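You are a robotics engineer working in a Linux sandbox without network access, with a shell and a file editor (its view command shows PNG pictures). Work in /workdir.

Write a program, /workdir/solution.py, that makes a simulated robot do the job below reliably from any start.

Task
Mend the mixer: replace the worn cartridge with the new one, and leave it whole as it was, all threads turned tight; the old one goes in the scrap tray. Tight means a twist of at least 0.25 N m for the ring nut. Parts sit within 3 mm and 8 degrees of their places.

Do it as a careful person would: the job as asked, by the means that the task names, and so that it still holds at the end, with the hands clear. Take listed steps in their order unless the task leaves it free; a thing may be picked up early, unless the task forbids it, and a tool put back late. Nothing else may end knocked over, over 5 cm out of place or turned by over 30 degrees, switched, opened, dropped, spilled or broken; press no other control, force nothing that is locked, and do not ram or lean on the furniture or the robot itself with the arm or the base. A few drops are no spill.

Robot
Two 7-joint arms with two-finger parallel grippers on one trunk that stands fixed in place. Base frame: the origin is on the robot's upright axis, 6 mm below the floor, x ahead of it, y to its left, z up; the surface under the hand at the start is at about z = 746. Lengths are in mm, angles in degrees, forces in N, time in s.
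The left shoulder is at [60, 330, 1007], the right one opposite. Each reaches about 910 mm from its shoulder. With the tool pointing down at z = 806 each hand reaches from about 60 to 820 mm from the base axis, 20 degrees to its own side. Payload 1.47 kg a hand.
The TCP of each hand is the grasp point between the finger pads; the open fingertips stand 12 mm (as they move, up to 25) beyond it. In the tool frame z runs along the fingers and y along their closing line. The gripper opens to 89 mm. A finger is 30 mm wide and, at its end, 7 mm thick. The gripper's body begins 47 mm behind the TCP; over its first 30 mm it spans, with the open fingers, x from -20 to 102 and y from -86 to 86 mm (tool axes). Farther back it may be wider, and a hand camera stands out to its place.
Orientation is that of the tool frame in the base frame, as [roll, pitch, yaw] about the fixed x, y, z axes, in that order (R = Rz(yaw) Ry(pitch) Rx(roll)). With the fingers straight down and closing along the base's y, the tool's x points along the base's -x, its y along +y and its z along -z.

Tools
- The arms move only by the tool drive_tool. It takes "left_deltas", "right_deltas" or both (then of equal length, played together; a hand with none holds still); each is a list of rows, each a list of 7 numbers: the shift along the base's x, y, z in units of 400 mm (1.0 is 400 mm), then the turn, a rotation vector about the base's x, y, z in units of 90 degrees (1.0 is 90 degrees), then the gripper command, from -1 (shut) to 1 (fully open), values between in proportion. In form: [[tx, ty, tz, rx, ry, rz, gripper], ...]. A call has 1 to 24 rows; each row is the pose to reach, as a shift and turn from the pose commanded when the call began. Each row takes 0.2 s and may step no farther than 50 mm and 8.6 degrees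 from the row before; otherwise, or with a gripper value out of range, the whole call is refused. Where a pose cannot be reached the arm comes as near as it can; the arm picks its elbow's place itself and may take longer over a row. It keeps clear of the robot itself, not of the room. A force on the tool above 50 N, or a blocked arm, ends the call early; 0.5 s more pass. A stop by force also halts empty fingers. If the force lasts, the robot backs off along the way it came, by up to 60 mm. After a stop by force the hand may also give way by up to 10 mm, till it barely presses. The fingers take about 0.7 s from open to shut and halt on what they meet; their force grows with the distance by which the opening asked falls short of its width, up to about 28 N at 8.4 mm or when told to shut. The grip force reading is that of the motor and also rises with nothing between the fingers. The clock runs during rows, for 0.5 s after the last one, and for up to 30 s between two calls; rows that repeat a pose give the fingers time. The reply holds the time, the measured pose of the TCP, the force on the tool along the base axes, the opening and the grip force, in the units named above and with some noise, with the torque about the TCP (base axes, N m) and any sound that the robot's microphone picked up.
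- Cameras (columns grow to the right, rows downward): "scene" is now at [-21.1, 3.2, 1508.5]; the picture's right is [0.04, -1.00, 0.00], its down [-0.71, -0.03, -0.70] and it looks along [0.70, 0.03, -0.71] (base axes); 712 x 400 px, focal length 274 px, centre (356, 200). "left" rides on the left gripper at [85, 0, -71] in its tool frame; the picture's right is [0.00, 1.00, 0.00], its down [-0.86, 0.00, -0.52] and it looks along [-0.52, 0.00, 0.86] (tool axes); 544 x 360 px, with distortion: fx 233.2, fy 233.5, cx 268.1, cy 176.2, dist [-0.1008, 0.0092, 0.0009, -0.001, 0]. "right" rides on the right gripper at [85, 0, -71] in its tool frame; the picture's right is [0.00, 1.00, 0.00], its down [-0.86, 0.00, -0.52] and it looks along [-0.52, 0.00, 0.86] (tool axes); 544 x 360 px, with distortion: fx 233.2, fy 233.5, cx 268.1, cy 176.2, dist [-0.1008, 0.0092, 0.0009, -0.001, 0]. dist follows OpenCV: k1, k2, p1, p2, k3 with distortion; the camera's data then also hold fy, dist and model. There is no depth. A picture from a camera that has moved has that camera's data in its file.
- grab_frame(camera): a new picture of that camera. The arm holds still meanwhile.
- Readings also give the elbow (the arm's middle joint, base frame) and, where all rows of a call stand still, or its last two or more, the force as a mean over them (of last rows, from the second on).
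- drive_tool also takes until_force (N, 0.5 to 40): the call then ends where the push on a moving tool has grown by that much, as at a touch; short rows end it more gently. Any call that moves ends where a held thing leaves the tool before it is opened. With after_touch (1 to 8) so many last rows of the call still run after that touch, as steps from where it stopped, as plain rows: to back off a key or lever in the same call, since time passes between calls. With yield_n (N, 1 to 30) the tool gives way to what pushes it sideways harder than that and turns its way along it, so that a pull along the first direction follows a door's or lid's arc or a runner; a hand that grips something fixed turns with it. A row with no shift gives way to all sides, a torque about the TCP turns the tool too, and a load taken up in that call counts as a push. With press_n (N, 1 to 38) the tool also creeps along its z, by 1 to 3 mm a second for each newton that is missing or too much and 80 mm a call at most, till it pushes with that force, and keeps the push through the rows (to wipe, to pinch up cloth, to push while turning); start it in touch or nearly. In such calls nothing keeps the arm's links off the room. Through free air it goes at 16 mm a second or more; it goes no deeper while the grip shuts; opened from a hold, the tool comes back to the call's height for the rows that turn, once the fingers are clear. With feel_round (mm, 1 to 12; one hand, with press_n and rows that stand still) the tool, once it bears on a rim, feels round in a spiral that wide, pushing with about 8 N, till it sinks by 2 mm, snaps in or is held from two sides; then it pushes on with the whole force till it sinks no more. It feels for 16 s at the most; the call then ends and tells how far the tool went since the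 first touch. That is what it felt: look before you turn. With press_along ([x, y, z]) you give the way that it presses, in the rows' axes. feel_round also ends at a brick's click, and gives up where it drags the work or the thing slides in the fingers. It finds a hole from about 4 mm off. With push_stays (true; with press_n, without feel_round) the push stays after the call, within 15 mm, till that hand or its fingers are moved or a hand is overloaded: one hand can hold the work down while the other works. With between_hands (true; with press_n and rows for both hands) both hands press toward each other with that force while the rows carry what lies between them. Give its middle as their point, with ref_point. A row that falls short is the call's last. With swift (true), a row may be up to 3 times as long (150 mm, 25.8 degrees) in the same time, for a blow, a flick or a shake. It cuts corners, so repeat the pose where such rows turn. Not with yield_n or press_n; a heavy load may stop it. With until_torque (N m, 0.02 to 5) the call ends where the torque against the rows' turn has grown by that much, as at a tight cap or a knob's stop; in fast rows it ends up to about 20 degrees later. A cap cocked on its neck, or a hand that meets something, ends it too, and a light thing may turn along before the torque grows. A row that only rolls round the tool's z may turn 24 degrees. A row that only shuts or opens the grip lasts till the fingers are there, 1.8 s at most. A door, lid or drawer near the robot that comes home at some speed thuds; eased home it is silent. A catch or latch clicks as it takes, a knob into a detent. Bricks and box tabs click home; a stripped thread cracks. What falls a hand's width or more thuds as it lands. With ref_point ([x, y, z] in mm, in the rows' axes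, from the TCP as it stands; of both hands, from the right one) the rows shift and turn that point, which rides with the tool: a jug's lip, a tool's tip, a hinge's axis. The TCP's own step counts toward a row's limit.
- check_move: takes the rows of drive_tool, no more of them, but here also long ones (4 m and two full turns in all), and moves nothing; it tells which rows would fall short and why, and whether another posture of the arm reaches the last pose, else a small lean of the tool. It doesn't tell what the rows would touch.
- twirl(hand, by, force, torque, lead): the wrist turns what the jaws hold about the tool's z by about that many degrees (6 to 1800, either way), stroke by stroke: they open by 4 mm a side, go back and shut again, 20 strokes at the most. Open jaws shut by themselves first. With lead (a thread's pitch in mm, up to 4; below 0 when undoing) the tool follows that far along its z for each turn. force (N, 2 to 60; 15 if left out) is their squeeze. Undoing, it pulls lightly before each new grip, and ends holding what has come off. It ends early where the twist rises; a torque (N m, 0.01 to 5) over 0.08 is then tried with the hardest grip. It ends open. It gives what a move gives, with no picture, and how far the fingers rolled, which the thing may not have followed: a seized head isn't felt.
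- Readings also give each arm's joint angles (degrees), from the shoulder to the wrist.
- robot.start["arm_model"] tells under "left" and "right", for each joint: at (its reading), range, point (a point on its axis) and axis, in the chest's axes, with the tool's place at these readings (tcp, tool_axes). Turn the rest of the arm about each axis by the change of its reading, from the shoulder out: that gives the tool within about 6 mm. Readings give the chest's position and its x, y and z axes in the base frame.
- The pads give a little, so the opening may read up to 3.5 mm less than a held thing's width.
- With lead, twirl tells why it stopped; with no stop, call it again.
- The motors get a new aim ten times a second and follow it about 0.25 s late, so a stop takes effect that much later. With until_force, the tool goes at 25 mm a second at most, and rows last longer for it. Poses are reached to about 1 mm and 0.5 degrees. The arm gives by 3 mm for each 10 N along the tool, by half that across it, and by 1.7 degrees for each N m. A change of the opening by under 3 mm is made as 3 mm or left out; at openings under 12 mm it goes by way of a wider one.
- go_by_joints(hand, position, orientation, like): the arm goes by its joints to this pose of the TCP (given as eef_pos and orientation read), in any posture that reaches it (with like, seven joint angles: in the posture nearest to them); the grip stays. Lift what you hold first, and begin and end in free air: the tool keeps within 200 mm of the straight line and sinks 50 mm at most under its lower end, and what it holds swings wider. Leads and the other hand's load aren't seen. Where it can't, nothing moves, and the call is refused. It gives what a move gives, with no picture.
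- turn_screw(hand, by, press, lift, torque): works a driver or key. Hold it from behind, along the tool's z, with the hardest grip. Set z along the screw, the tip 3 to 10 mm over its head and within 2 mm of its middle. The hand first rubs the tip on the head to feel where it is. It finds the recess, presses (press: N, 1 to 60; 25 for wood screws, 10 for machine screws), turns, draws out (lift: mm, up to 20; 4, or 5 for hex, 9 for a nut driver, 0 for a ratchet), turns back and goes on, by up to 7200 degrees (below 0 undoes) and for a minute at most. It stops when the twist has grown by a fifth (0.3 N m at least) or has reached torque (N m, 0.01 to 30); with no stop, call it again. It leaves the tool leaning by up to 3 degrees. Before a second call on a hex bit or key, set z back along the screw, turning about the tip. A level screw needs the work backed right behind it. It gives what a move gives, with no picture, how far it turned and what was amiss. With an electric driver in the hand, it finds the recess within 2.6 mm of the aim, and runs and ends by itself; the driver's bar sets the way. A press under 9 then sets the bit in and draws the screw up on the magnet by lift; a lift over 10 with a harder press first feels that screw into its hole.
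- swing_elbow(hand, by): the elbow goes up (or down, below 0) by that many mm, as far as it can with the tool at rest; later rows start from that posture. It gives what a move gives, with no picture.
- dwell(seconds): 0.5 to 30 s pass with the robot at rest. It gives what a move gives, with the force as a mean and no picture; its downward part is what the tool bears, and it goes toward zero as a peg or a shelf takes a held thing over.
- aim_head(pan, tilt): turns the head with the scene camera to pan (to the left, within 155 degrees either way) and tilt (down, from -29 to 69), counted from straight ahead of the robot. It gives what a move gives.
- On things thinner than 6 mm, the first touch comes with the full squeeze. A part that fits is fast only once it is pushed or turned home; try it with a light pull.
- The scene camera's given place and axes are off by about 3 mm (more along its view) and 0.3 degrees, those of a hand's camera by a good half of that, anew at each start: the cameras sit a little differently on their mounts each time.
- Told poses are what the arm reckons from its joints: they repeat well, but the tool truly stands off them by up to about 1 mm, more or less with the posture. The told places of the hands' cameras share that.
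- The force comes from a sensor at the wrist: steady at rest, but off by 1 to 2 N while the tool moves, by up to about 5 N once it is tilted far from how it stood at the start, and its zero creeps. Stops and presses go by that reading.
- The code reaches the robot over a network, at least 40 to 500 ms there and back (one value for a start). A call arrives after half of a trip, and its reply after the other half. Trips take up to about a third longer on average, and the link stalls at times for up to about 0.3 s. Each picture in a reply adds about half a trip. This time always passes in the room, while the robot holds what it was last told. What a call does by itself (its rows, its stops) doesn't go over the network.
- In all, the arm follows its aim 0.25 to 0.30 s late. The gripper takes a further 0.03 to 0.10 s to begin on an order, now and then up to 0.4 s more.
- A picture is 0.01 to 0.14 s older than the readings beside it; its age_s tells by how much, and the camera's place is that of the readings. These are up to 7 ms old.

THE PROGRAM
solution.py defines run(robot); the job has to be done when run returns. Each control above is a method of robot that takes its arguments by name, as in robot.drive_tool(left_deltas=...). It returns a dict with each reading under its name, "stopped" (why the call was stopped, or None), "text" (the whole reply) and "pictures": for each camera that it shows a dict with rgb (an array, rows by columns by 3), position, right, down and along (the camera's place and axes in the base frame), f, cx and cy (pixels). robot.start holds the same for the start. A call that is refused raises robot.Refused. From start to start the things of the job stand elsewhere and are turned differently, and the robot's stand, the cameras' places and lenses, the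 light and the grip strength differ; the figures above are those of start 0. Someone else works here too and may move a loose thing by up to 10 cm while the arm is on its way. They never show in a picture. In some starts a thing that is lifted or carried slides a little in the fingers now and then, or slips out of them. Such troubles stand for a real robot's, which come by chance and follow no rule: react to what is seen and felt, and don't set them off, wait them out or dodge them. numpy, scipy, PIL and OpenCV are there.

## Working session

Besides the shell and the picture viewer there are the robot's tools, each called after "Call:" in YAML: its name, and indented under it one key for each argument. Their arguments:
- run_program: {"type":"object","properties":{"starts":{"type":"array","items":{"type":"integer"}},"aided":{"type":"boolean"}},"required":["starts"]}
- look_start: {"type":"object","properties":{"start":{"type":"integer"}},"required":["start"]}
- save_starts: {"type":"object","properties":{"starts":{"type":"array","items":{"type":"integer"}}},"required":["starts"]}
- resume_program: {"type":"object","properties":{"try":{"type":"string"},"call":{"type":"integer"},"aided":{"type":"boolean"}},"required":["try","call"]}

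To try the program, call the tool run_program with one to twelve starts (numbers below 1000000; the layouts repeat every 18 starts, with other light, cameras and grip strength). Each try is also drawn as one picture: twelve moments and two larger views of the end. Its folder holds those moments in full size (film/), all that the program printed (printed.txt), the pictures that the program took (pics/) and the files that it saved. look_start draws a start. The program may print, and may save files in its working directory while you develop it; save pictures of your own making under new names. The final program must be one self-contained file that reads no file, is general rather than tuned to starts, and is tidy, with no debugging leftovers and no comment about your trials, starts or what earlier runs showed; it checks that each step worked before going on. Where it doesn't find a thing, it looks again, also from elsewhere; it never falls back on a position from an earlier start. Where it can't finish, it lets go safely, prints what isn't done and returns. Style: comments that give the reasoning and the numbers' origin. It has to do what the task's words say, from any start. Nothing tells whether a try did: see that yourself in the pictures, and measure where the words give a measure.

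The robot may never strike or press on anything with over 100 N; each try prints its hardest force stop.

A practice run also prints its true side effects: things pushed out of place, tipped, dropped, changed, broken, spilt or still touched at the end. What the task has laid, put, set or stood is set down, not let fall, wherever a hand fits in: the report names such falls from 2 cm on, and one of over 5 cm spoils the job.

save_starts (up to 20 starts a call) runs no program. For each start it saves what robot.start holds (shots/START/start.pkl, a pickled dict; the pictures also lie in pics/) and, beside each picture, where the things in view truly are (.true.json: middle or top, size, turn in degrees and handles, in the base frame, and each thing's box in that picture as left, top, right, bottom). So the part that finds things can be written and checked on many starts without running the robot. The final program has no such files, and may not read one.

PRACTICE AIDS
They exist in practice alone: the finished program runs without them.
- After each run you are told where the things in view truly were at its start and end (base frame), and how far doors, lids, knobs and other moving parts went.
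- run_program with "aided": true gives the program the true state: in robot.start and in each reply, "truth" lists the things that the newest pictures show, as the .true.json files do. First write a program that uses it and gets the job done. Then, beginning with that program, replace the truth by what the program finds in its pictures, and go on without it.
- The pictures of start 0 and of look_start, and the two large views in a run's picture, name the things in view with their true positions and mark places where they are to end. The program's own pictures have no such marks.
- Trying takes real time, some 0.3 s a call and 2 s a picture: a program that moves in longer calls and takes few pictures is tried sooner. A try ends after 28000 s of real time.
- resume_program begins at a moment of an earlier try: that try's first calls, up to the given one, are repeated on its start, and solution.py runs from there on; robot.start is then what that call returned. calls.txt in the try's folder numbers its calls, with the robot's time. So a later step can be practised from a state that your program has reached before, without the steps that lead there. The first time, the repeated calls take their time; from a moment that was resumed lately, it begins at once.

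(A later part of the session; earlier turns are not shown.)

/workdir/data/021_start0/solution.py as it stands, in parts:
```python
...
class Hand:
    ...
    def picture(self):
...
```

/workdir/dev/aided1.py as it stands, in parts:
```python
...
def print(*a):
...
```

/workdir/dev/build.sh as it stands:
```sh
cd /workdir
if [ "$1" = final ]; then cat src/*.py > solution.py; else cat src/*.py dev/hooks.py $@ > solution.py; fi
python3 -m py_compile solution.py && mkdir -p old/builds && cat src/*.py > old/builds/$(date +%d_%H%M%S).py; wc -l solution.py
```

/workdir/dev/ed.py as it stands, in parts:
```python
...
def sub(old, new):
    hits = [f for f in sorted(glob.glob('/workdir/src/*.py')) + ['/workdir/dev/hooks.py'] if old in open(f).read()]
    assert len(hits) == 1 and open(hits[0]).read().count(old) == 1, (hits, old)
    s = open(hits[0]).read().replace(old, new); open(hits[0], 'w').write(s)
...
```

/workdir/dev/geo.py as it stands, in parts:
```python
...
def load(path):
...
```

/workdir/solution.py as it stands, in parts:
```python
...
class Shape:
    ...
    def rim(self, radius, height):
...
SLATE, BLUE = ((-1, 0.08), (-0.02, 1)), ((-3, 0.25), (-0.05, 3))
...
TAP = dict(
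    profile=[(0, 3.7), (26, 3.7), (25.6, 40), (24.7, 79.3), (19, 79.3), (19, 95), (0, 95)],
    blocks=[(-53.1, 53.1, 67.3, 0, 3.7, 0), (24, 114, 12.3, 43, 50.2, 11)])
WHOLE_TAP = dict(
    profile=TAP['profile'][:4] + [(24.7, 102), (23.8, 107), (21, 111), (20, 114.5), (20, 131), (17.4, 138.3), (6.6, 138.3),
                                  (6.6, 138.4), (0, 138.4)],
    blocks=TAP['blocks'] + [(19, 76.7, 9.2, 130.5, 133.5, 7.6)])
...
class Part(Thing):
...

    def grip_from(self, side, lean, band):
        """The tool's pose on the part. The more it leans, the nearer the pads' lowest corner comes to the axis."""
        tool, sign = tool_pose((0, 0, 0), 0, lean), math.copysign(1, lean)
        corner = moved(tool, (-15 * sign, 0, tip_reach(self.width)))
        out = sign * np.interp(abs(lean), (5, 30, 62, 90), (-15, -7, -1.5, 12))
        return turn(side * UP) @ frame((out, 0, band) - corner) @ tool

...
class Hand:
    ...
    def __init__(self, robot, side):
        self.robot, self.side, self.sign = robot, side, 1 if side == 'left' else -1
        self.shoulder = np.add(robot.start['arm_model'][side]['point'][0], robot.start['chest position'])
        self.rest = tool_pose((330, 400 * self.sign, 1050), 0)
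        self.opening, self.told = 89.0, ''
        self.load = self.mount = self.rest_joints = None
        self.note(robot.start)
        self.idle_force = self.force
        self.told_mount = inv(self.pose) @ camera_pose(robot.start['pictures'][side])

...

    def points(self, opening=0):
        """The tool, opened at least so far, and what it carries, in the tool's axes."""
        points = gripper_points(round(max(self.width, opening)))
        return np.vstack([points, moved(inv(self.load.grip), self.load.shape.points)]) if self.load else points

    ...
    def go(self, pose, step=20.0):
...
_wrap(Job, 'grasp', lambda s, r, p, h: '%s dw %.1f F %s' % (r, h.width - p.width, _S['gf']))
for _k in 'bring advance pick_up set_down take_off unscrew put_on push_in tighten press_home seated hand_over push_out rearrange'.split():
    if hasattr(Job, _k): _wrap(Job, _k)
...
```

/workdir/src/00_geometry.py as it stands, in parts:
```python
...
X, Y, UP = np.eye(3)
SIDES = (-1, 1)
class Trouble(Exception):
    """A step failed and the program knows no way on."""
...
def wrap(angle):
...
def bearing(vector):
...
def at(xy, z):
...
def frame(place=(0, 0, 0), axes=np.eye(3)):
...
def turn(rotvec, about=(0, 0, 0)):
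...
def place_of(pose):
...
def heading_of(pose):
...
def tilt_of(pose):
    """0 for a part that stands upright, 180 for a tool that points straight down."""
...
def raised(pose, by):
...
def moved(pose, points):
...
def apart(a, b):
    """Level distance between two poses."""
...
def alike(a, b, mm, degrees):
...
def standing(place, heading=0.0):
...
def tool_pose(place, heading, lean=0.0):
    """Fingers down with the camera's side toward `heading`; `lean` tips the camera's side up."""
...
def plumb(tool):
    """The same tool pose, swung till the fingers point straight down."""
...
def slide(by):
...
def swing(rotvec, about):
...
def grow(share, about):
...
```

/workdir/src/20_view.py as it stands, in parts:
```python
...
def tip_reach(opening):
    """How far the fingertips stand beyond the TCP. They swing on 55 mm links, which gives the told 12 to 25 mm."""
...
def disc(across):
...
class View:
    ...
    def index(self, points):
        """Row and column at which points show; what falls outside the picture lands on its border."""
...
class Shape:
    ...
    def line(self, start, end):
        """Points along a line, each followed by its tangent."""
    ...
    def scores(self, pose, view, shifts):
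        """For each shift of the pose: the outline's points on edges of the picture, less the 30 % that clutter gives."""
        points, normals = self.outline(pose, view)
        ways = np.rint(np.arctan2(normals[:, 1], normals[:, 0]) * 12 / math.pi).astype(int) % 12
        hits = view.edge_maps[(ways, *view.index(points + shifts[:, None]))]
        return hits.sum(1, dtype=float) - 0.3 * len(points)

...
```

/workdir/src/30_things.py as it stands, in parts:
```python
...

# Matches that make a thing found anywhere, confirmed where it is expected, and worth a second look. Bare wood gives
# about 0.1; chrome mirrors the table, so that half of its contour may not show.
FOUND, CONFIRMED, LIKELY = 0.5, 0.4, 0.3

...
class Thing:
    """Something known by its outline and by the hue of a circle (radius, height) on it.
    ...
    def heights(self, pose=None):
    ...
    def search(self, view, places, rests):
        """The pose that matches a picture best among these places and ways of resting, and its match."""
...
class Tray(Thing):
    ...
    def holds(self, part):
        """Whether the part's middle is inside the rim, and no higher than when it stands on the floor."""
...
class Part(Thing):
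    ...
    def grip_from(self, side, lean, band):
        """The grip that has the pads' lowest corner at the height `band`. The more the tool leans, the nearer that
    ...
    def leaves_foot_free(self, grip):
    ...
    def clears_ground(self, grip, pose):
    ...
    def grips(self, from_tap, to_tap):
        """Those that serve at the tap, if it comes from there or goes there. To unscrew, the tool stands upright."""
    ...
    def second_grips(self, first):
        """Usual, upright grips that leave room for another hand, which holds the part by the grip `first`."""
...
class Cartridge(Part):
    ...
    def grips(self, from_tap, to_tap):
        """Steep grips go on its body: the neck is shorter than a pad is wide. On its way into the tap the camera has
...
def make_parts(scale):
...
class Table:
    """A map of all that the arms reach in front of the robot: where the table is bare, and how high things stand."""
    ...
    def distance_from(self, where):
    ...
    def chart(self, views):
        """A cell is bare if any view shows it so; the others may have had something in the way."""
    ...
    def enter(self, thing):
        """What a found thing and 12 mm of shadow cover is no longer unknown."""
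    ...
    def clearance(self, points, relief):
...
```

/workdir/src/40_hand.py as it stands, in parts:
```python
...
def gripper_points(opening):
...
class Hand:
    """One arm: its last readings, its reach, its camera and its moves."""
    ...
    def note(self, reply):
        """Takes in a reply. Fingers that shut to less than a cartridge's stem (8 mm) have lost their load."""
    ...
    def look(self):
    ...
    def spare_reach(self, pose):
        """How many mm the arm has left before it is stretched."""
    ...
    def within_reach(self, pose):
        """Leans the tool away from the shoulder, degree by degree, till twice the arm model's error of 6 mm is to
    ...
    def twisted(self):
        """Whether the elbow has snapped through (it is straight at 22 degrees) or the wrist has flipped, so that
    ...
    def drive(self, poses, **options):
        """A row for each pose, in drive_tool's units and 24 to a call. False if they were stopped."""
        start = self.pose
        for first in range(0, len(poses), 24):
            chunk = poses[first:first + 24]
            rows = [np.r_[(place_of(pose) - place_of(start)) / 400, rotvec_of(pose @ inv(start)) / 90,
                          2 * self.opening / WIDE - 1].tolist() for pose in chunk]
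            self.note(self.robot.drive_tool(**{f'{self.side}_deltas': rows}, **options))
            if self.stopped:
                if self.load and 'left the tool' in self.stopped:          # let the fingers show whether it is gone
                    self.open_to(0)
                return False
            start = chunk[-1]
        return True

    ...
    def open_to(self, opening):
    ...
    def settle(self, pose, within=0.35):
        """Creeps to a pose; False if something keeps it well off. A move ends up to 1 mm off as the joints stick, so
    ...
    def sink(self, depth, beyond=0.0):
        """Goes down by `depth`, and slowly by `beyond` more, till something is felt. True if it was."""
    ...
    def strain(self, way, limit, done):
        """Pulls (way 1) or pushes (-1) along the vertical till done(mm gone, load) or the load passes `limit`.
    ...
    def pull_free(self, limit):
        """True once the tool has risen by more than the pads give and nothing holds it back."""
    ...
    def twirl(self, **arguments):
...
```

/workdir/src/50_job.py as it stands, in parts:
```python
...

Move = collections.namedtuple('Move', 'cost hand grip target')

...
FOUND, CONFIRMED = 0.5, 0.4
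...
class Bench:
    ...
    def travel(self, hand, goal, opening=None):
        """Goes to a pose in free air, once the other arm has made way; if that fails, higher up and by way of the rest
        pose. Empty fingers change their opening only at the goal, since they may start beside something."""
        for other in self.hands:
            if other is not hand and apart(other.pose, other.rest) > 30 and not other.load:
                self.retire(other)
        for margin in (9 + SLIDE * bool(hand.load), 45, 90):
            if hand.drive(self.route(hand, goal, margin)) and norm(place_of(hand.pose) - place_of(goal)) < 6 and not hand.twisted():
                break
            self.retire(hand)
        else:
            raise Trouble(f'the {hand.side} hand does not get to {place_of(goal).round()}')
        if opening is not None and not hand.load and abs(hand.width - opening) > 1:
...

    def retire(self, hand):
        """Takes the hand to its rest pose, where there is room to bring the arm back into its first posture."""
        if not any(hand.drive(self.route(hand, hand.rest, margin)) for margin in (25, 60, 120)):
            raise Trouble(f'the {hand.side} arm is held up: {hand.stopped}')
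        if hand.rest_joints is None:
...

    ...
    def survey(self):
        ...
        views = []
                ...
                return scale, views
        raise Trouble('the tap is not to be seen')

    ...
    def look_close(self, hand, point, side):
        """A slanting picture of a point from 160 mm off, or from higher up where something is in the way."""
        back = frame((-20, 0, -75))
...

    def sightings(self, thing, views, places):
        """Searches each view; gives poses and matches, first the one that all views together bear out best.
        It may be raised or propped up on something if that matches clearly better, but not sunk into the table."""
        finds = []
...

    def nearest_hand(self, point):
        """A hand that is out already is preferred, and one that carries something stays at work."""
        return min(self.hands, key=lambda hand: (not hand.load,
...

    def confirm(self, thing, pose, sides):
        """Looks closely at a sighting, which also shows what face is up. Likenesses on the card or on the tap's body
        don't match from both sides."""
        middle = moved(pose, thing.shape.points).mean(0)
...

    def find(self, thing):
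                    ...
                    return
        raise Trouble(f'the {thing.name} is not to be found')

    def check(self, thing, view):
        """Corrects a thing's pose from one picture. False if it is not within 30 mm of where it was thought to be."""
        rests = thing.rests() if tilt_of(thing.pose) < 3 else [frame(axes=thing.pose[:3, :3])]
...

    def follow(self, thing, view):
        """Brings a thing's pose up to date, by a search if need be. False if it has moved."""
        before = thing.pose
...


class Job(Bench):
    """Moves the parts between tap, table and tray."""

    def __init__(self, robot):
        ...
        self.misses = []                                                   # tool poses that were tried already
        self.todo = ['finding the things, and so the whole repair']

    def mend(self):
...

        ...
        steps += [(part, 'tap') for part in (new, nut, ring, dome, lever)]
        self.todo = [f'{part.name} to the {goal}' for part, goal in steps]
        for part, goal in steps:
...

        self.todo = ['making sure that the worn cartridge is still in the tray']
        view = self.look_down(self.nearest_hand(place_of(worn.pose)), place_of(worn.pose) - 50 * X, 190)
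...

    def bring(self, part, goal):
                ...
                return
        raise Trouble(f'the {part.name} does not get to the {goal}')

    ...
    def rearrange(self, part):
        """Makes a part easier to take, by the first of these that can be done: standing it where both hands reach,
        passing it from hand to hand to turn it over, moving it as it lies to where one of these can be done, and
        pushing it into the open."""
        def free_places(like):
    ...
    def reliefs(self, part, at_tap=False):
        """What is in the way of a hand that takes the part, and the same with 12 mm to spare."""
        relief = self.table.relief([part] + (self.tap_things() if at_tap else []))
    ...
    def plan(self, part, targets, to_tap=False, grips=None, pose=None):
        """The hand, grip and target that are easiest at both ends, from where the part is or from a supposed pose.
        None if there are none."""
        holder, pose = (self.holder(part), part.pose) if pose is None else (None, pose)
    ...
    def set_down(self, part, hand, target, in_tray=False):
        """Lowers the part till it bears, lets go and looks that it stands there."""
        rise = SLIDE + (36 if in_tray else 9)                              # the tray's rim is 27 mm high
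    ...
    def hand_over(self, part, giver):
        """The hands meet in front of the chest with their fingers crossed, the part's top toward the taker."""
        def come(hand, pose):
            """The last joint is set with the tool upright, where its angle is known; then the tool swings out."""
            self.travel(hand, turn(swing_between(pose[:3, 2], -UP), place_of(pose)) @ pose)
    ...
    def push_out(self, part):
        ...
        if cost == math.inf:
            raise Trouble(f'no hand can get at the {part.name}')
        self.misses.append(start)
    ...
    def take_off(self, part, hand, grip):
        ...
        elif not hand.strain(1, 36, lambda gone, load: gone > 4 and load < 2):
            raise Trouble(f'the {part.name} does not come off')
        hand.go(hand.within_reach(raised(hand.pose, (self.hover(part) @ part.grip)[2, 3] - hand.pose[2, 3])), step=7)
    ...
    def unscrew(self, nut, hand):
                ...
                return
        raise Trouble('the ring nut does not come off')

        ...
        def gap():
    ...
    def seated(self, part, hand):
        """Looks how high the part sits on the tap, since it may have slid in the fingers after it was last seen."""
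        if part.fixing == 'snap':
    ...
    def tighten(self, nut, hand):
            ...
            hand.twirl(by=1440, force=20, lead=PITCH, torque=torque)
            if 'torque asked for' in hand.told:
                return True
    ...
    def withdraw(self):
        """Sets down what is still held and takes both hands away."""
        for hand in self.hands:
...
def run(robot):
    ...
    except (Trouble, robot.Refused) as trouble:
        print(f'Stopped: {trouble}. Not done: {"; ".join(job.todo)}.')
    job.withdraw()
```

```bash
cd /workdir && rm src/50_job.py && cat > src/50_bench.py <<'EOF'
# ------------------------------------------------------------------------------------------- getting about and finding

TALLEST = 70          # of the loose parts, a cartridge: one that someone has moved may stand anywhere
SLIDE = 16            # extra room under a carried part: a cartridge that slides off its neck hangs on by its stem
CAMERA_TILT = 31      # between a hand camera's view and its tool's z


class Bench:
    """Both arms and what they know of the table. The hand nearer to the tap is the fitter."""

    def __init__(self, robot):
        self.robot, self.table = robot, Table()
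        self.hands = [Hand(robot, 'right'), Hand(robot, 'left')]
        self.tap = self.fitter = None
        self.tray = Tray()

    def obstacles(self, hand):
        """The relief, 9 mm wider, since the arm lags and cuts corners."""
        return cv2.dilate(self.table.relief([hand.load]), disc(7))

    def route(self, hand, goal, margin):
        """Poses up, across and down, at 200 mm a second, or half of that with a load."""
        poses = hand.line(hand.pose, goal, 15)
        if not alike(hand.pose, goal, 12, 12):
            relief, points = np.maximum(self.obstacles(hand), TALLEST), hand.points()
            level = max(pose[2, 3] + margin - self.table.clearance(moved(pose, points), relief)
                        for pose in [hand.pose] + poses)
            up, over = (hand.within_reach(raised(end, max(level - end[2, 3], 0))) for end in (hand.pose, goal))
            poses = [pose for start, end in ((hand.pose, up), (up, over), (over, goal))
                     for pose in hand.line(start, end, 20 if hand.load else 40) + [end]]
        return poses + [goal]

    def travel(self, hand, goal, opening=None):
        """Goes to a pose in free air, once the other arm has made way; if that fails, higher up and by way of the rest
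        pose. Empty fingers change their opening only at the goal, since they may start beside something."""
        for other in self.hands:
            if other is not hand and other.is_out() and not other.load:
                self.retire(other)
        for margin in (9 + SLIDE if hand.load else 9, 45, 90):
            free = hand.drive(self.route(hand, goal, margin))
            if free and norm(place_of(hand.pose) - place_of(goal)) < 6 and not hand.twisted():
                break
            self.retire(hand)
        else:
            raise Trouble(f'the {hand.side} hand does not get to {place_of(goal).round()}')
        if opening is not None and not hand.load and abs(hand.width - opening) > 1:
            hand.open_to(opening)

    def retire(self, hand):
        """Takes the hand to its rest pose, where there is room to bring the arm back into its first posture."""
        if not any(hand.drive(self.route(hand, hand.rest, margin)) for margin in (25, 60, 120)):
            raise Trouble(f'the {hand.side} arm is held up: {hand.stopped}')
        if hand.rest_joints is None:
            hand.rest_joints = hand.joints
        elif np.abs(hand.joints - hand.rest_joints).max() > 40:
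            angles = Rotation.from_matrix(hand.rest[:3, :3]).as_euler('xyz', degrees=True)
            hand.note(self.robot.go_by_joints(hand=hand.side, position=place_of(hand.rest).tolist(),
                                              orientation=angles.tolist(), like=hand.rest_joints.tolist()))

    def nearest_hand(self, point):
        """A hand that is out already is preferred, and one that carries something stays at work."""
        return min(self.hands, key=lambda hand: (not hand.load, norm(hand.shoulder - point) - 120 * hand.is_out()))

    def look_down(self, hand, over, height):
        """A picture straight down from over a place, or from as near it as the arm gets (380 to 760 mm from its
        shoulder). The camera then stands 36 mm farther out than the TCP."""
        way = at(over, 0) - at(hand.shoulder, 0)
        place = at(hand.shoulder, self.table.level + height) + way * np.clip(norm(way) - 36, 380, 760) / norm(way)
        self.travel(hand, hand.within_reach(tool_pose(place, bearing(way), CAMERA_TILT)), WIDE)
        return hand.look()

    def look_close(self, hand, point, side):
        """A slanting picture of a point from 160 mm off, or from higher up where something is in the way."""
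        back = frame((-20, 0, -75))
        axes = hand.within_reach(tool_pose(point, bearing(point - hand.shoulder) + side) @ back)[:3, :3]
        tool = frame(point, axes) @ back
        room = self.table.clearance(moved(tool, hand.points(WIDE)), self.obstacles(hand))
        self.travel(hand, hand.within_reach(raised(tool, max(15 - room, 0))), WIDE)
        return hand.look()

    def survey(self):
        """Charts the table from above the card's top, with three pictures for each half of the arms' reach, and three
        more if they don't show the tap. Gives the tap's scale and the pictures."""
        views = []
        for stations in (((520, 330), (740, 300), (660, 60)), ((450, 120), (620, 480), (800, 150))):
            views += [self.look_down(hand, (x, hand.sign * y), 315) for hand in self.hands for x, y in stations]
            self.table.chart(views)
            scale = self.measure_tap(views)
            if scale:
                self.table.chart(views)                                    # anew, with the table's true height
                self.table.enter(self.tap)
                return scale, views
        raise Trouble('the tap is not to be seen')

    def measure_tap(self, views):
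        """Only the real tap, and none of its drawings on the card, matches in all views at once. Three close pictures
        from all round then give its place, its scale and the table's height. Gives the scale, or None."""
        def fit(pose, views):
            return whole.fit(pose, views, [slide(10 * UP), grow(0.06, place_of(pose))], (7, 6, 5, *REACHES))

        whole = Thing('tap', WHOLE_TAP, SLATE, (48, 4), range(0, 360, 6))
        for view in reversed(views):
            pose, _ = whole.search(view, self.table.top(100), whole.rests())
            if pose is not None:
                pose, match = fit(fit(pose, [view])[0], views + [view])
                if match > SURE:
                    break
        else:
            return None
        self.fitter = hand = min(self.hands, key=lambda hand: apart(pose, frame(hand.shoulder)))
        away = bearing(place_of(pose) - hand.shoulder)
        place = moved(standing(moved(pose, 168 * UP), away), -20 * X)      # the fingertips 15 mm over the lever
        close = []
        for side in (-120, 120, 0):
            self.travel(hand, hand.within_reach(tool_pose(place, away + side)))
            close.append(hand.look())
        pose, match = fit(pose, close)
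        if match < FOUND:
            return None
        scale, self.table.level = pose[2, 2:]
        self.tap = Thing('tap', TAP, SLATE, (48, 4), (), scale)
        self.tap.pose = standing(place_of(pose), heading_of(pose))
        return scale

    def sightings(self, thing, views, places):
        """Searches each view; gives poses and matches, first the one that all views together bear out best.
        It may be raised or propped up on something if that matches clearly better, but not sunk into the table."""
        finds = []
        for view in views:
            order = [other for other in views if other is not view] + [view]
            for guess in thing.guesses(view, places):
                ways = [slide(3 * UP), swing(3 * X, place_of(guess)), swing(3 * Y, place_of(guess))]
                fits = []
                for count, trust in ((0, 1), (1, 0.95), (3, 0.85)):        # more freedom always matches a little better
                    pose, match = thing.fit(guess, order, ways[:count])
                    sunk = thing.heights(pose).min() < self.table.level - 4
                    fits.append((0 if sunk else trust * match, pose, match))
                finds.append(max(fits, key=lambda fit: fit[0])[1:])
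        return sorted((find for find in finds if find[1] > CONFIRMED), key=lambda find: -find[1])

    def confirm(self, thing, pose, sides):
        """Looks closely at a sighting, which also shows what face is up. Likenesses on the card or on the tap's body
        don't match from both sides."""
        middle = moved(pose, thing.shape.points).mean(0)
        hand = self.nearest_hand(middle)
        views = [self.look_close(hand, middle, side) for side in sides]
        places = self.table.top()
        for pose, match in self.sightings(thing, views, places[norm((places - middle)[:, :2], axis=1) < 55]):
            worst = min(thing.fit(pose, [view], reaches=REACHES[-2:])[1] for view in views)
            if match > (FOUND + CONFIRMED) / 2 and worst > (CONFIRMED + LIKELY) / 2:
                thing.pose = pose
                return True
        return False

    def find(self, thing):
        """Looks for a thing that isn't where it was: over that place, then a picture's width farther round it, and so
        on. Pictures come in pairs, 130 mm apart, to see round what stands in the way."""
        middle = place_of(self.tap.pose if thing.pose is None else thing.pose)
        places = self.table.top() if thing.pose is None else self.table.top(12)
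        stations = ((-40, 0), (-170, 0), (-130, 260), (-130, -260), (60, 260), (60, -260), (-130, -560), (-130, 560),
                    (0, 0))
        for station, sides in zip(stations, itertools.cycle([(-100, 100), (150, 40), (-150, -40)])):
            over = at(np.clip(middle[:2] + station, (400, -480), (800, 480)), middle[2])
            hand = self.nearest_hand(over)
            views = [self.look_down(hand, over + side * 65 * Y, 190) for side in SIDES]
            poses = [pose for pose, _ in self.sightings(thing, views, places)]
            elsewhere = [pose for pose in poses if apart(pose, poses[0]) > TALLEST]
            if any(self.confirm(thing, pose, sides) for pose in poses[:1] + elsewhere[:1]):
                return
        raise Trouble(f'the {thing.name} is not to be found')

    def check(self, thing, view):
        """Corrects a thing's pose from one picture. False if it is not within 30 mm of where it was thought to be."""
        rests = thing.rests() if tilt_of(thing.pose) < 3 else [frame(axes=thing.pose[:3, :3])]
        places = place_of(thing.pose) + [(x, y, 0) for x in range(-30, 31, 2) for y in range(-30, 31, 2)]
        kept, found = thing.fit(thing.pose, [view]), thing.search(view, places, rests)
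        pose, match = found if found[1] > max(kept[1] + 0.04, FOUND) else kept
        if match > CONFIRMED:
            thing.pose = pose
        return match > CONFIRMED

    def follow(self, thing, view):
        """Brings a thing's pose up to date, by a search if need be. False if it has moved."""
        before = thing.pose
        if not self.check(thing, view):
            self.find(thing)
        return apart(thing.pose, before) < 12


EOF
cat > src/60_plan.py <<'EOF'
# ------------------------------------------------------------------------------------------------------------ planning

Move = collections.namedtuple('Move', 'cost hand grip target')
Push = collections.namedtuple('Push', 'cost hand start end')


class Planner(Bench):
    """Chooses hands, grips and places. Costs are counted in degrees of the tool's lean."""

    def holder(self, part):
        return next((hand for hand in self.hands if hand.load is part), None)

    def on_tap(self, pose):
        """Over the tap's bore, and well above its plate."""
        return apart(pose, self.tap.pose) < 20 and pose[2, 3] > self.table.level + 40

    def tap_things(self):
        return [self.tap] + [thing for thing in self.table.things if self.on_tap(thing.pose)]

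    def hover(self, part):
        """The part's pose 9 mm over all that is on the tap."""
        top = max(thing.heights().max() for thing in self.tap_things() if thing is not part)
        return raised(part.home, top + 9 - part.home[2, 3])

    def targets(self, part, goal):
        """Poses for the part at its goal, each with a cost. In the tray it may rest on whichever face is down."""
        if goal == 'tap':
            return [(0, part.home)]
        if goal == 'table':
            return self.free_places(part, [turn(heading_of(part.home) * UP)], [self.fitter])
        face = min((np.eye(4), part.lying, part.upturned), key=lambda face: abs(tilt_of(face) - tilt_of(part.pose)))
        return [(0, raised(self.tray.pose, TRAY_FLOOR) @ turn(heading * UP) @ face) for heading in range(0, 360, 15)]

    def free_places(self, part, rests, hands):
        """For each way of resting, the best place and its cost: with 60 mm all round for the gripper, 360 to 620 mm
        from these hands' shoulders, where an upright tool turns freely, and else near the tap."""
        room = self.table.distance_from(self.table.relief([part]))
        places = self.table.places(room > 35)[::3]
        cost = 0.05 * norm(places - place_of(self.tap.pose), axis=1)
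        for hand in hands:
            reach = norm((places - hand.shoulder)[:, :2], axis=1)
            cost += np.abs(reach - np.clip(reach, 360, 620))
        targets = []
        for rest in rests:
            gaps = room[self.table.index(places[:, None] + moved(rest, part.shape.points[::8]))].min(1)
            costs = cost + np.maximum(60 - gaps, 0) + 0.1 * abs(wrap(heading_of(rest) - heading_of(rests[0])))
            targets.append((costs.min(), frame(places[costs.argmin()]) @ rest))
        return targets

    def shared_places(self, part, like):
        """Free places that both hands reach, for the part tilted as in the pose `like` and turned any way."""
        rest = raised(frame(axes=like[:3, :3]), -(part.shape.points @ like[2, :3]).min())
        return self.free_places(part, [turn(more * UP) @ rest for more in range(0, 360, 30)], self.hands)

    def reliefs(self, part, at_tap=False):
        """What is in the way of a hand that takes the part, and the same with 12 mm to spare."""
        relief = self.table.relief([part] + (self.tap_things() if at_tap else []))
        return relief, cv2.dilate(relief, disc(9))

    def effort(self, hand, tool, opening, reliefs, rise=60):
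        """How awkward a pose is; infinite if the hand can't take it and rise from it. The lean is bounded by the camera
        and the wrist coming down to the table, the roll by the last joint's 175 degrees. A wrist that is nearly
        straight, or bent to the far side, flips over."""
        lean = math.degrees(math.atan2(tool[2, 0], -tool[2, 2]))
        if abs(tool[2, 1]) > math.sin(math.radians(20)) or not -48 < lean < 69:
            return math.inf
        wrist, spare = hand.wrist(tool), min(hand.spare_reach(tool), hand.spare_reach(raised(tool, rise)))
        if abs(wrist.roll) > 165 or wrist.bend < 12 or abs(wrist.side) > 110 or spare < 6:
            return math.inf
        points = moved(tool, gripper_points(round(opening)))
        blocked, cramped = (self.table.clearance(points, relief) < -Table.CELL for relief in reliefs)
        if blocked:
            return math.inf
        drawbacks = cramped + sum(alike(tool, miss, 20, 25) for miss in hand.misses)
        return abs(lean) + 0.08 * abs(wrist.roll) + max(30 - spare, 25 - wrist.bend, 0) + 30 * drawbacks

    def plan(self, part, targets, to_tap=False, grips=None, pose=None):
        """The hand, grip and target that are easiest at both ends, from where the part is or from a supposed pose.
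        None if there are none."""
        def setting(at_tap):
            return part.span, self.reliefs(part, at_tap), self.hover(part)[2, 3] - part.home[2, 3] if at_tap else 60

        holder, pose = (self.holder(part), part.pose) if pose is None else (None, pose)
        from_tap = self.on_tap(pose) and not holder
        hands = [self.fitter] if from_tap or to_tap else self.hands
        start, end = setting(from_tap), setting(to_tap)
        if holder:
            starts = [(0, holder, part.grip)] if holder in hands else []
        else:
            starts = [(cost + self.effort(hand, pose @ grip, *start) + 15 * (hand is not self.fitter), hand, grip)
                      for cost, grip in (part.grips(from_tap, to_tap) if grips is None else grips)
                      if part.clears_ground(grip, pose) for hand in hands]
        best = Move(math.inf, None, None, None)
        for first, hand, grip in sorted(starts, key=lambda option: option[0]):
            for cost, target in targets:
                if first + cost < best.cost:
                    move = Move(first + cost + self.effort(hand, target @ grip, *end), hand, grip, target)
                    best = move if move.cost < best.cost else best
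        return best if best.hand else None

    def plan_passing(self, part, pose):
        return self.plan(part, [(0, pose)], grips=part.passing_grips, pose=pose)

    def pushes(self, part):
        """Pushes of 45 mm by the shut fingertips, which begin 5 mm behind the part and low enough not to tip it.
        The cheapest leave it with the most room, and nearer to the robot."""
        reliefs = self.reliefs(part)
        room = self.table.distance_from(reliefs[0] > 12)                   # the tap's plate is no hindrance
        points, middle = moved(part.pose, part.shape.points), moved(part.pose, 0.4 * part.tall * UP)
        tall = np.ptp(points[:, 2])
        height = points[:, 2].min() + min(0.45 * tall, 9)
        for course, aside in itertools.product(range(0, 360, 15), (0, -10, 10)):
            way, across = turn(course * UP)[:3, :2].T
            now, *later = (self.table.clearance(points + gone * way, reliefs[0]) for gone in (0, 15, 30, 45))
            if min(later) < min(now, -4) - 1.5:                            # it would run into something
                continue
            back = (points[np.abs((points - middle) @ across - aside) < 18] @ way).min()
            gain = room[self.table.index(points + 45 * way)].mean() - 12 * way[0]
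            for side, lean in itertools.product(range(0, 360, 30), (0, 12, -12, 28, -28, 45, 60)):
                tool = tool_pose(middle + aside * across, course + side, lean) @ frame(-tip_reach(0) * UP)
                fingers = moved(tool, gripper_points(0))
                low = fingers[:, 2].min()
                front = (fingers[fingers[:, 2] < low + tall] @ way).max()
                start = frame((back - 5 - front) * way + (height - low) * UP) @ tool
                stops = [frame(gone * way) @ start for gone in (0, 25, 50)]
                for hand in self.hands:
                    effort = max(self.effort(hand, stop, 0, reliefs) for stop in stops)
                    if effort < math.inf:
                        cost = effort + 0.3 * abs(side % 180 - 90) + 2 * abs(aside) - 2 * gain
                        yield Push(cost, hand, start, stops[-1])


EOF
cat > src/70_job.py <<'EOF'
# ------------------------------------------------------------------------------------------------------------- the job

PITCH = 1.5           # of the ring nut's thread
HARDEST = 37          # just over the 35 N that a push fit may take


class Job(Planner):
    """Moves the parts between tap, table and tray."""

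    def __init__(self, robot):
        super().__init__(robot)
        self.todo = ['finding the things, and so the whole repair']

    def mend(self):
        scale, views = self.survey()
        lever, dome, ring, nut, worn, new = parts = make_parts(scale)
        for part in parts:
            part.home = raised(self.tap.pose, part.seat)
        for part in (lever, dome, ring, nut, worn):
            part.pose = part.home
            self.table.enter(part)
        for thing in (self.tray, new):
            sightings = self.sightings(thing, views, self.table.top())
            thing.pose = next((pose for pose, match in sightings if match > FOUND), None)
            if thing.pose is None:
                self.find(thing)
            self.table.enter(thing)

        steps = [(part, 'table') for part in (lever, dome, ring, nut)] + [(worn, 'tray')]
        steps += [(part, 'tap') for part in (new, nut, ring, dome, lever)]
        self.todo = [f'{part.name} to the {goal}' for part, goal in steps]
        for part, goal in steps:
            self.bring(part, goal)
            del self.todo[0]

        self.todo = ['making sure that the worn cartridge is still in the tray']
        view = self.look_down(self.nearest_hand(place_of(worn.pose)), place_of(worn.pose) - 50 * X, 190)
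        for thing in (self.tray, worn):
            self.follow(thing, view)
        if not self.tray.holds(worn):
            self.bring(worn, 'tray')

    def bring(self, part, goal):
        """Keeps at it: a fallen part may need four moves, and may fall again. To park it, any place will do."""
        for _ in range(20):
            try:
                if self.advance(part, goal):
                    return
            except Lost:
                self.find(part)
            if goal == 'table' and not self.holder(part) and not self.on_tap(part.pose):
                return
        raise Trouble(f'the {part.name} does not get to the {goal}')

    def advance(self, part, goal):
        """Takes the part to its goal if one grip serves at both ends. True once it has been seen to be there."""
        move = self.plan(part, self.targets(part, goal), goal == 'tap')
        if not move:
            if goal == 'tray' and not self.holder(part) and self.tray.holds(part):
                return True
        elif not self.take(part, move):
            return False
        elif goal != 'tap':
            return self.set_down(part, move.hand, move.target, goal == 'tray')
        elif self.slide_on(part, move.hand):
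            return self.fasten(part, move.hand)
        self.rearrange(part)
        return False

    def rearrange(self, part):
        """Makes a part easier to take, by the first of these that can be done: standing it where both hands reach,
        passing it from hand to hand to turn it over, moving it as it lies (if possible to where one of those can be
        done), and pushing it into the open."""
        def dead_end(pose):
            return not self.plan(part, upright, pose=pose) and not self.plan_passing(part, pose)

        upright, held = self.shared_places(part, part.home), self.holder(part)
        move = self.plan(part, upright)
        passing = None if move or held else self.plan_passing(part, part.pose)
        if not move and not passing:
            places = self.shared_places(part, turn(180 * X) @ inv(part.grip) if held else part.pose)
            move = self.plan(part, [(cost + 200 * dead_end(pose), pose) for cost, pose in places])
        if move:
            if self.take(part, move):
                self.set_down(part, move.hand, move.target)
        elif passing:
            if self.take(part, passing):
                self.hand_over(part, passing.hand)
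        elif held:
            raise Trouble(f'there is no place to set the {part.name} down')
        else:
            self.push_out(part)

    def take(self, part, move):
        if not move.hand.load:
            tool, way = part.pose @ move.grip, self.take_off if self.on_tap(part.pose) else self.pick_up
            if not way(part, move.hand, move.grip):
                move.hand.misses.append(tool)
        return move.hand.load is part

    def grasp(self, part, hand):
        """Shuts the fingers; their opening tells whether they have the part by its wall (the pads give a little)."""
        hand.idle_force = hand.force
        hand.open_to(0)
        if not part.width - 2.5 < hand.width < 2 * part.radius + 3.5:
            hand.open_to(part.span)
            return False
        held = inv(hand.pose) @ part.pose                                  # the pads push it to the middle
        part.grip, hand.load = inv(frame(-held[1, 3] * Y) @ held), part
        return True

    def regard(self, part, view):
        """Finds how the part sits in the fingers now: it may have slid as far as the pads reach, and tipped or spun by
        20 degrees. The grip as it was is kept unless another matches clearly better. False if nothing matches."""
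        pose, (ahead, across, along) = view.tool @ inv(part.grip), view.tool[:3, :3].T
        middle = moved(pose, (part.band + 5) * UP)
        keyed = len(part.headings) > 1
        shifts = np.array([a * ahead + b * along for a in range(-10, 11) for b in range(-12, 25)])
        guesses = []
        for tip, spin in itertools.product(range(-20, 21, 5), range(-18, 19, 3) if keyed else [0]):
            turned = turn(tip * across, middle) @ pose @ turn(spin * UP)
            scores = part.shape.scores(turned, view, shifts)
            guesses.append((scores.max(), frame(shifts[scores.argmax()]) @ turned))
        guesses.sort(key=lambda guess: -guess[0])
        few = [slide(ahead), slide(0.3 * across)] + ([swing(4 * pose[:3, 2], middle)] if keyed else [])
        kept, match = part.shape.fit(pose, [view], few, (2, 1.5, 1.5))
        slid, better = max((part.shape.fit(guess, [view], few + [slide(2 * along), swing(4 * across, middle)])
                            for _, guess in guesses[:4]), key=lambda find: find[1])
        part.grip = inv(slid if better > match + 0.08 else kept) @ view.tool
        return max(match, better) > LIKELY

    # At the table

    def pick_up(self, part, hand, grip):
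        """It is looked at from 25 mm above and again between the fingers, since someone may move it at any time.
        The two pictures together also give its height. If it is off by more than the fingers' room, the caller plans
        anew."""
        planned = part.pose
        rise = part.heights().max() + 25 - moved(planned @ grip, gripper_points(round(part.span)))[:, 2].min()
        self.travel(hand, hand.within_reach(raised(planned @ grip, rise)), part.span)
        views = [hand.look()]
        known = self.check(part, views[0])
        if known and alike(part.pose, planned, 6, 10):
            planned = part.pose
            clear = hand.settle(hand.within_reach(raised(planned @ grip, rise - 15)), 1.0) and not hand.sink(rise - 18)
            views.append(hand.look())
            known = clear and self.check(part, views[1])
            part.pose = part.fit(part.pose, views, [slide(UP)])[0]
            if known and alike(part.pose, planned, 4, 10):
                known = hand.settle(part.pose @ grip) and self.grasp(part, hand)
        if not known:
            self.find(part)
        return hand.load is part

    def set_down(self, part, hand, target, in_tray=False):
        """Lowers the part till it bears, lets go and looks that it stands there."""
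        rise = 9 + SLIDE + (TRAY_RIM if in_tray else 0)
        self.travel(hand, raised(target @ part.grip, rise))
        view = hand.look()
        seen = self.regard(part, view)
        if in_tray and not self.follow(self.tray, view):
            return False
        if self.effort(hand, target @ part.grip, part.span, self.reliefs(part)) == math.inf:
            return False                                                   # it has slid so far that the plan is void
        self.travel(hand, raised(target @ part.grip, rise))
        touched = hand.sink(rise, 10)
        pose = hand.pose @ inv(part.grip)
        if seen and (not touched or pose[2, 3] > target[2, 3] + 6):
            if not in_tray:                                                # this is not the bare table after all
                self.table.known[self.table.index(moved(pose, part.shape.points))] = 0
            return False
        part.pose, hand.load = frame(at(place_of(pose), target[2, 3]), target[:3, :3]), None
        hand.open_to(part.span)
        hand.go(raised(hand.pose, 30))
        view = hand.look()
        self.follow(part, view)
        if in_tray:
            self.follow(self.tray, view)
        return not in_tray or self.tray.holds(part)

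    def hand_over(self, part, giver):
        """The hands meet in front of the chest with their fingers crossed, the part's top toward the taker."""
        def come(hand, pose):
            """The last joint is set with the tool upright, where its angle is known; then the tool swings out."""
            self.travel(hand, plumb(pose))
            hand.go(pose)

        taker = next(hand for hand in self.hands if hand is not giver)
        meeting = frame((430, 0, self.table.level + 190)) @ turn(90 * giver.sign * X)
        tools = [meeting @ turn(spin * UP) @ part.grip for spin in range(0, 360, 10)]
        come(giver, min(tools, key=lambda tool: tool[2, 2] - 0.05 * tool[2, 0]))   # fingers down, or else camera up
        self.regard(part, giver.look())
        pose = giver.pose @ inv(part.grip)
        tool = max((pose @ grip for grip in part.second_grips(part.grip)), key=lambda tool: tool[0, 0], default=None)
        if tool is not None:
            come(taker, tool @ frame(-150 * UP))
            taker.open_to(part.span + 6)                                   # wider, as two arms' errors add up
            taker.settle(tool @ frame(-(part.tall + 10) * UP), 1.0)
            if taker.drive(taker.line(taker.pose, tool @ frame(-UP), 4), until_force=TOUCH + 2):
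                part.pose = pose
                if self.grasp(part, taker):
                    giver.load = None
                    giver.open_to(part.span)
            empty = taker if giver.load else giver
            empty.go(empty.pose @ frame(-60 * UP), step=10)
            empty.go(frame(110 * empty.sign * Y) @ empty.pose)
        for hand in sorted(self.hands, key=lambda hand: hand.load is part):
            hand.go(plumb(hand.pose))

    def push_out(self, part):
        """Slides a part that no grip can get at. 8 N move any of them, and stop the push if it is wedged."""
        push = min(self.pushes(part), key=lambda push: push.cost, default=None)
        if not push:
            raise Trouble(f'no hand can get at the {part.name}')
        _, hand, start, end = push
        hand.misses.append(start)
        self.travel(hand, raised(start, 60), 0)
        if not hand.sink(60):
            hand.drive(hand.line(hand.pose, end, 3), until_force=8)
        hand.go(frame(place_of(hand.pose) + 0.1 * (place_of(start) - place_of(end)), start[:3, :3]))
        hand.go(raised(hand.pose, 60))
        self.find(part)

    # At the tap

    def take_off(self, part, hand, grip):
        """The open fingers come down by feel from 8 mm over the stem. The part is lifted straight till it is clear."""
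        top = max(thing.heights().max() for thing in self.tap_things())
        tool, rise = part.pose @ grip, top + 8 - part.pose[2, 3] - part.band
        self.travel(hand, raised(tool, rise), part.span)
        hand.settle(raised(tool, rise), 1.0)
        if hand.sink(rise - 2) or not hand.settle(tool) or not self.grasp(part, hand):
            self.find(part)
            return False
        if part.fixing == 'thread' and part.pose[2, 3] < part.home[2, 3] + part.laid:
            self.unscrew(part, hand)
        elif not hand.pull_free(HARDEST):
            raise Trouble(f'the {part.name} does not come off')
        hand.go(hand.within_reach(raised(hand.pose, (self.hover(part) @ part.grip)[2, 3] - hand.pose[2, 3])), step=7)
        return True

    def unscrew(self, nut, hand):
        """The thread is about four turns long; a call may run out of strokes before that."""
        hand.load = None                                                   # the fingers open between strokes
        for _ in range(4):
            hand.twirl(by=-1440, force=30, lead=-PITCH)
            if 'come off' in hand.told:
                hand.opening, hand.load = 0.0, nut
                return
        raise Trouble('the ring nut does not come off')

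    def slide_on(self, part, hand):
        """Lowers the part onto the tap, feeling round for the opening if it bears on a rim.
        False if it needs a new grip: it has slid too far in the fingers, or doesn't go on at the third go."""
        hover = self.hover(part)
        for _ in range(3):
            self.travel(hand, hand.within_reach(raised(hover @ part.grip, SLIDE)))
            seen = self.regard(part, hand.look())
            if not seen or hand.spare_reach(hover @ part.grip) < 3 or not part.leaves_foot_free(part.grip):
                break
            hand.settle(hover @ part.grip)
            hand.idle_force, hand.told = hand.force, ''
            hand.sink(part.gap(hand) - part.laid, part.laid + 4)
            if part.gap(hand) > part.laid:
                hand.drive([hand.pose] * 4, press_n=6, feel_round=3, press_along=[0, 0, -1])
                hand.sink(part.gap(hand) - part.laid, part.laid + 4)
            if part.gap(hand) < part.laid and (part.fixing != 'lug' or self.push_in(part, hand)):
                return True
            hand.pull_free(25)
        return False

    def push_in(self, cartridge, hand):
        """Pushes against the seal's drag, with less than the 22 N at which the pads slide (two of them, 28 N, friction
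        0.4). If the lug stands on the collar, 12 mm short of home, it is twisted to and fro till it finds its slot."""
        hand.strain(-1, 15, lambda gone, load: False)
        for twist in (7, -14, 24, -34):
            if cartridge.gap(hand) < 6:
                break
            poses = [turn(angle * UP, place_of(cartridge.home)) @ hand.pose for angle in np.linspace(0, twist, 24)]
            hand.drive(poses, press_n=9, press_along=[0, 0, -1])
        return cartridge.gap(hand) < SEATED

    def fasten(self, part, hand):
        """Lets go of a part that has slid on and makes it fast. True if it is, and is seen to sit at its height."""
        part.pose, hand.load = raised(part.home, max(part.gap(hand), 0)), None
        hand.open_to(part.span)
        way = {'thread': self.tighten, 'snap': self.press_home}.get(part.fixing)
        fast = not way or way(part, hand)
        return self.seated(part, hand) and fast

    def tighten(self, nut, hand):
        """0.38 N m lies well over the 0.25 asked for, and under the 0.48 at which the pads slip (22 N at the nut's
        radius). Should a weak grip not give that, a little less will do."""
        hand.settle(raised(nut.pose, -PITCH) @ nut.grip_from(heading_of(inv(nut.pose) @ hand.pose), 0, nut.band))
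        for torque in (0.38, 0.38, 0.33, 0.29):
            hand.twirl(by=1440, force=20, lead=PITCH, torque=torque)
            if 'torque asked for' in hand.told:
                return True
        return False

    def press_home(self, part, hand):
        """The pads would slide on its wall, so the fingertips press on its top till it is heard to snap.
        The tool leans by 3 degrees, which the arm's give under that load takes out again."""
        hand.go(hand.within_reach(raised(hand.pose, part.tall + 6)))
        hand.open_to(part.pressed_at)
        tool = tool_pose(place_of(part.pose), heading_of(hand.pose), 3)
        hand.settle(raised(tool, part.tall + 5) @ frame(-tip_reach(part.pressed_at) * UP), 0.8)
        hand.idle_force = hand.force
        hand.sink(0, 15)
        snapped = hand.strain(-1, HARDEST, lambda gone, load: 'snap' in hand.told)
        hand.go(hand.within_reach(raised(hand.pose, 8)))
        return snapped

    def seated(self, part, hand):
        """Looks how high the part sits on the tap, since it may have slid in the fingers after it was last seen."""
        hand.open_to(part.span)
        rises = np.arange(-3, 20, 0.25)
        rise = rises[np.argmax(part.shape.scores(part.home, hand.look(), np.outer(rises, UP)))]
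        part.pose = part.home if rise <= SEATED else raised(part.home, rise)
        return rise <= SEATED

    def withdraw(self):
        """Sets down what is still held and takes both hands away."""
        for hand in self.hands:
            with contextlib.suppress(Trouble, Lost, self.robot.Refused):
                if hand.load:
                    self.rearrange(hand.load)
            with contextlib.suppress(Trouble, self.robot.Refused):
                hand.load = None
                hand.open_to(max(hand.opening, hand.width + 15))
                self.retire(hand)


def run(robot):
    job = Job(robot)
    try:
        job.mend()
    except (Trouble, robot.Refused) as trouble:
        print(f'Stopped: {trouble}. Not done: {"; ".join(job.todo)}.')
    job.withdraw()
EOF
grep -n "tool_pose(place_of(part.pose), heading_of(hand.pose), 3)" -B3 -A3 old/builds/*.py | grep -i "lean\|\"\"\"" | sed 's/.*py.[0-9]*.//' | sort | uniq -c; grep -n -i "lean" dev/aided1.py | head
```

```text
     13         """The pads would slide on its wall at 22 N, so the fingertips press on its top till it snaps."""
```

```bash
cd /workdir && cat > /tmp/e.py <<'EOF'
import sys; sys.path.insert(0, '/workdir/dev')
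from ed import *
sub("""        The tool leans by 3 degrees, which the arm's give under that load takes out again.\"\"\"""", """        A lean of 3 degrees gives the arm 13 mm more reach up there.\"\"\"""")
sub("""# Matches that make a thing found anywhere, confirmed where it is expected, and worth a second look. Bare wood gives
# about 0.1; chrome mirrors the table, so that half of its contour may not show.
FOUND, CONFIRMED, LIKELY = 0.5, 0.4, 0.3""", """# Matches that make a thing beyond doubt, found anywhere, confirmed where it is expected, and worth a second look.
# Bare wood gives about 0.1; chrome mirrors the table, so that half of its contour may not show.
SURE, FOUND, CONFIRMED, LIKELY = 0.6, 0.5, 0.4, 0.3""")
sub("HARDEST = 37          # just over the 35 N that a push fit may take\n", "HARDEST = 37          # just over the 35 N that a push fit may take\nSEATED = 2.5          # how far over its place a part may be seen; the task allows 3 mm\n")
sub("""        self.load = self.mount = self.rest_joints = None
""", """        self.load = self.mount = self.rest_joints = None
        self.misses = []                                                   # tool poses that came to nothing
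""")
sub("""    def points(self, opening=0):""", """    def is_out(self):
        return apart(self.pose, self.rest) > 30

    def points(self, opening=0):""")
sub("""    def grip_from(self, side, lean, band):""", """    def gap(self, hand):
        \"\"\"How far over its place in the tap the hand holds it.\"\"\"
        return (hand.pose @ inv(self.grip))[2, 3] - self.home[2, 3]

    def grip_from(self, side, lean, band):""")
sub("'left the tool' in self.stopped:          #", "'left the tool' in str(self.stopped):     #")
sub("unscrew put_on push_in", "unscrew slide_on fasten push_in")
EOF
python3 /tmp/e.py && sed -i 's/put_on/slide_on/g' dev/drops.py && sh dev/build.sh final && awk 'length>120{print FILENAME": "FNR": "length}' src/*.py; python3 -m pyflakes solution.py 2>&1 | head; sh dev/build.sh; grep -ln "index(.*project\|faces()\|in_tray\|50_job" dev/*.py
```

```text
1515 solution.py
src/20_view.py: 184: 121
python3.13: No module named pyflakes
1641 solution.py
dev/cfg.py
dev/cover.py
dev/drops.py
dev/flip.py
dev/t12.py
dev/t17.py
dev/t6.py
```

```bash
cd /workdir && python3 - <<'EOF'
import sys; sys.path.insert(0, '/workdir/dev')
from ed import *
sub("the outline's points on edges of the picture, less the 30 % that clutter gives.", "the outline's points on the picture's edges, less the 30 % that clutter gives.")
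sub("For each shift of the pose: the outline's", "For each shift of the pose, the outline's")
EOF
awk 'length>120{print FILENAME": "FNR": "length}' src/*.py; sh dev/build.sh
```

```text
1641 solution.py
```

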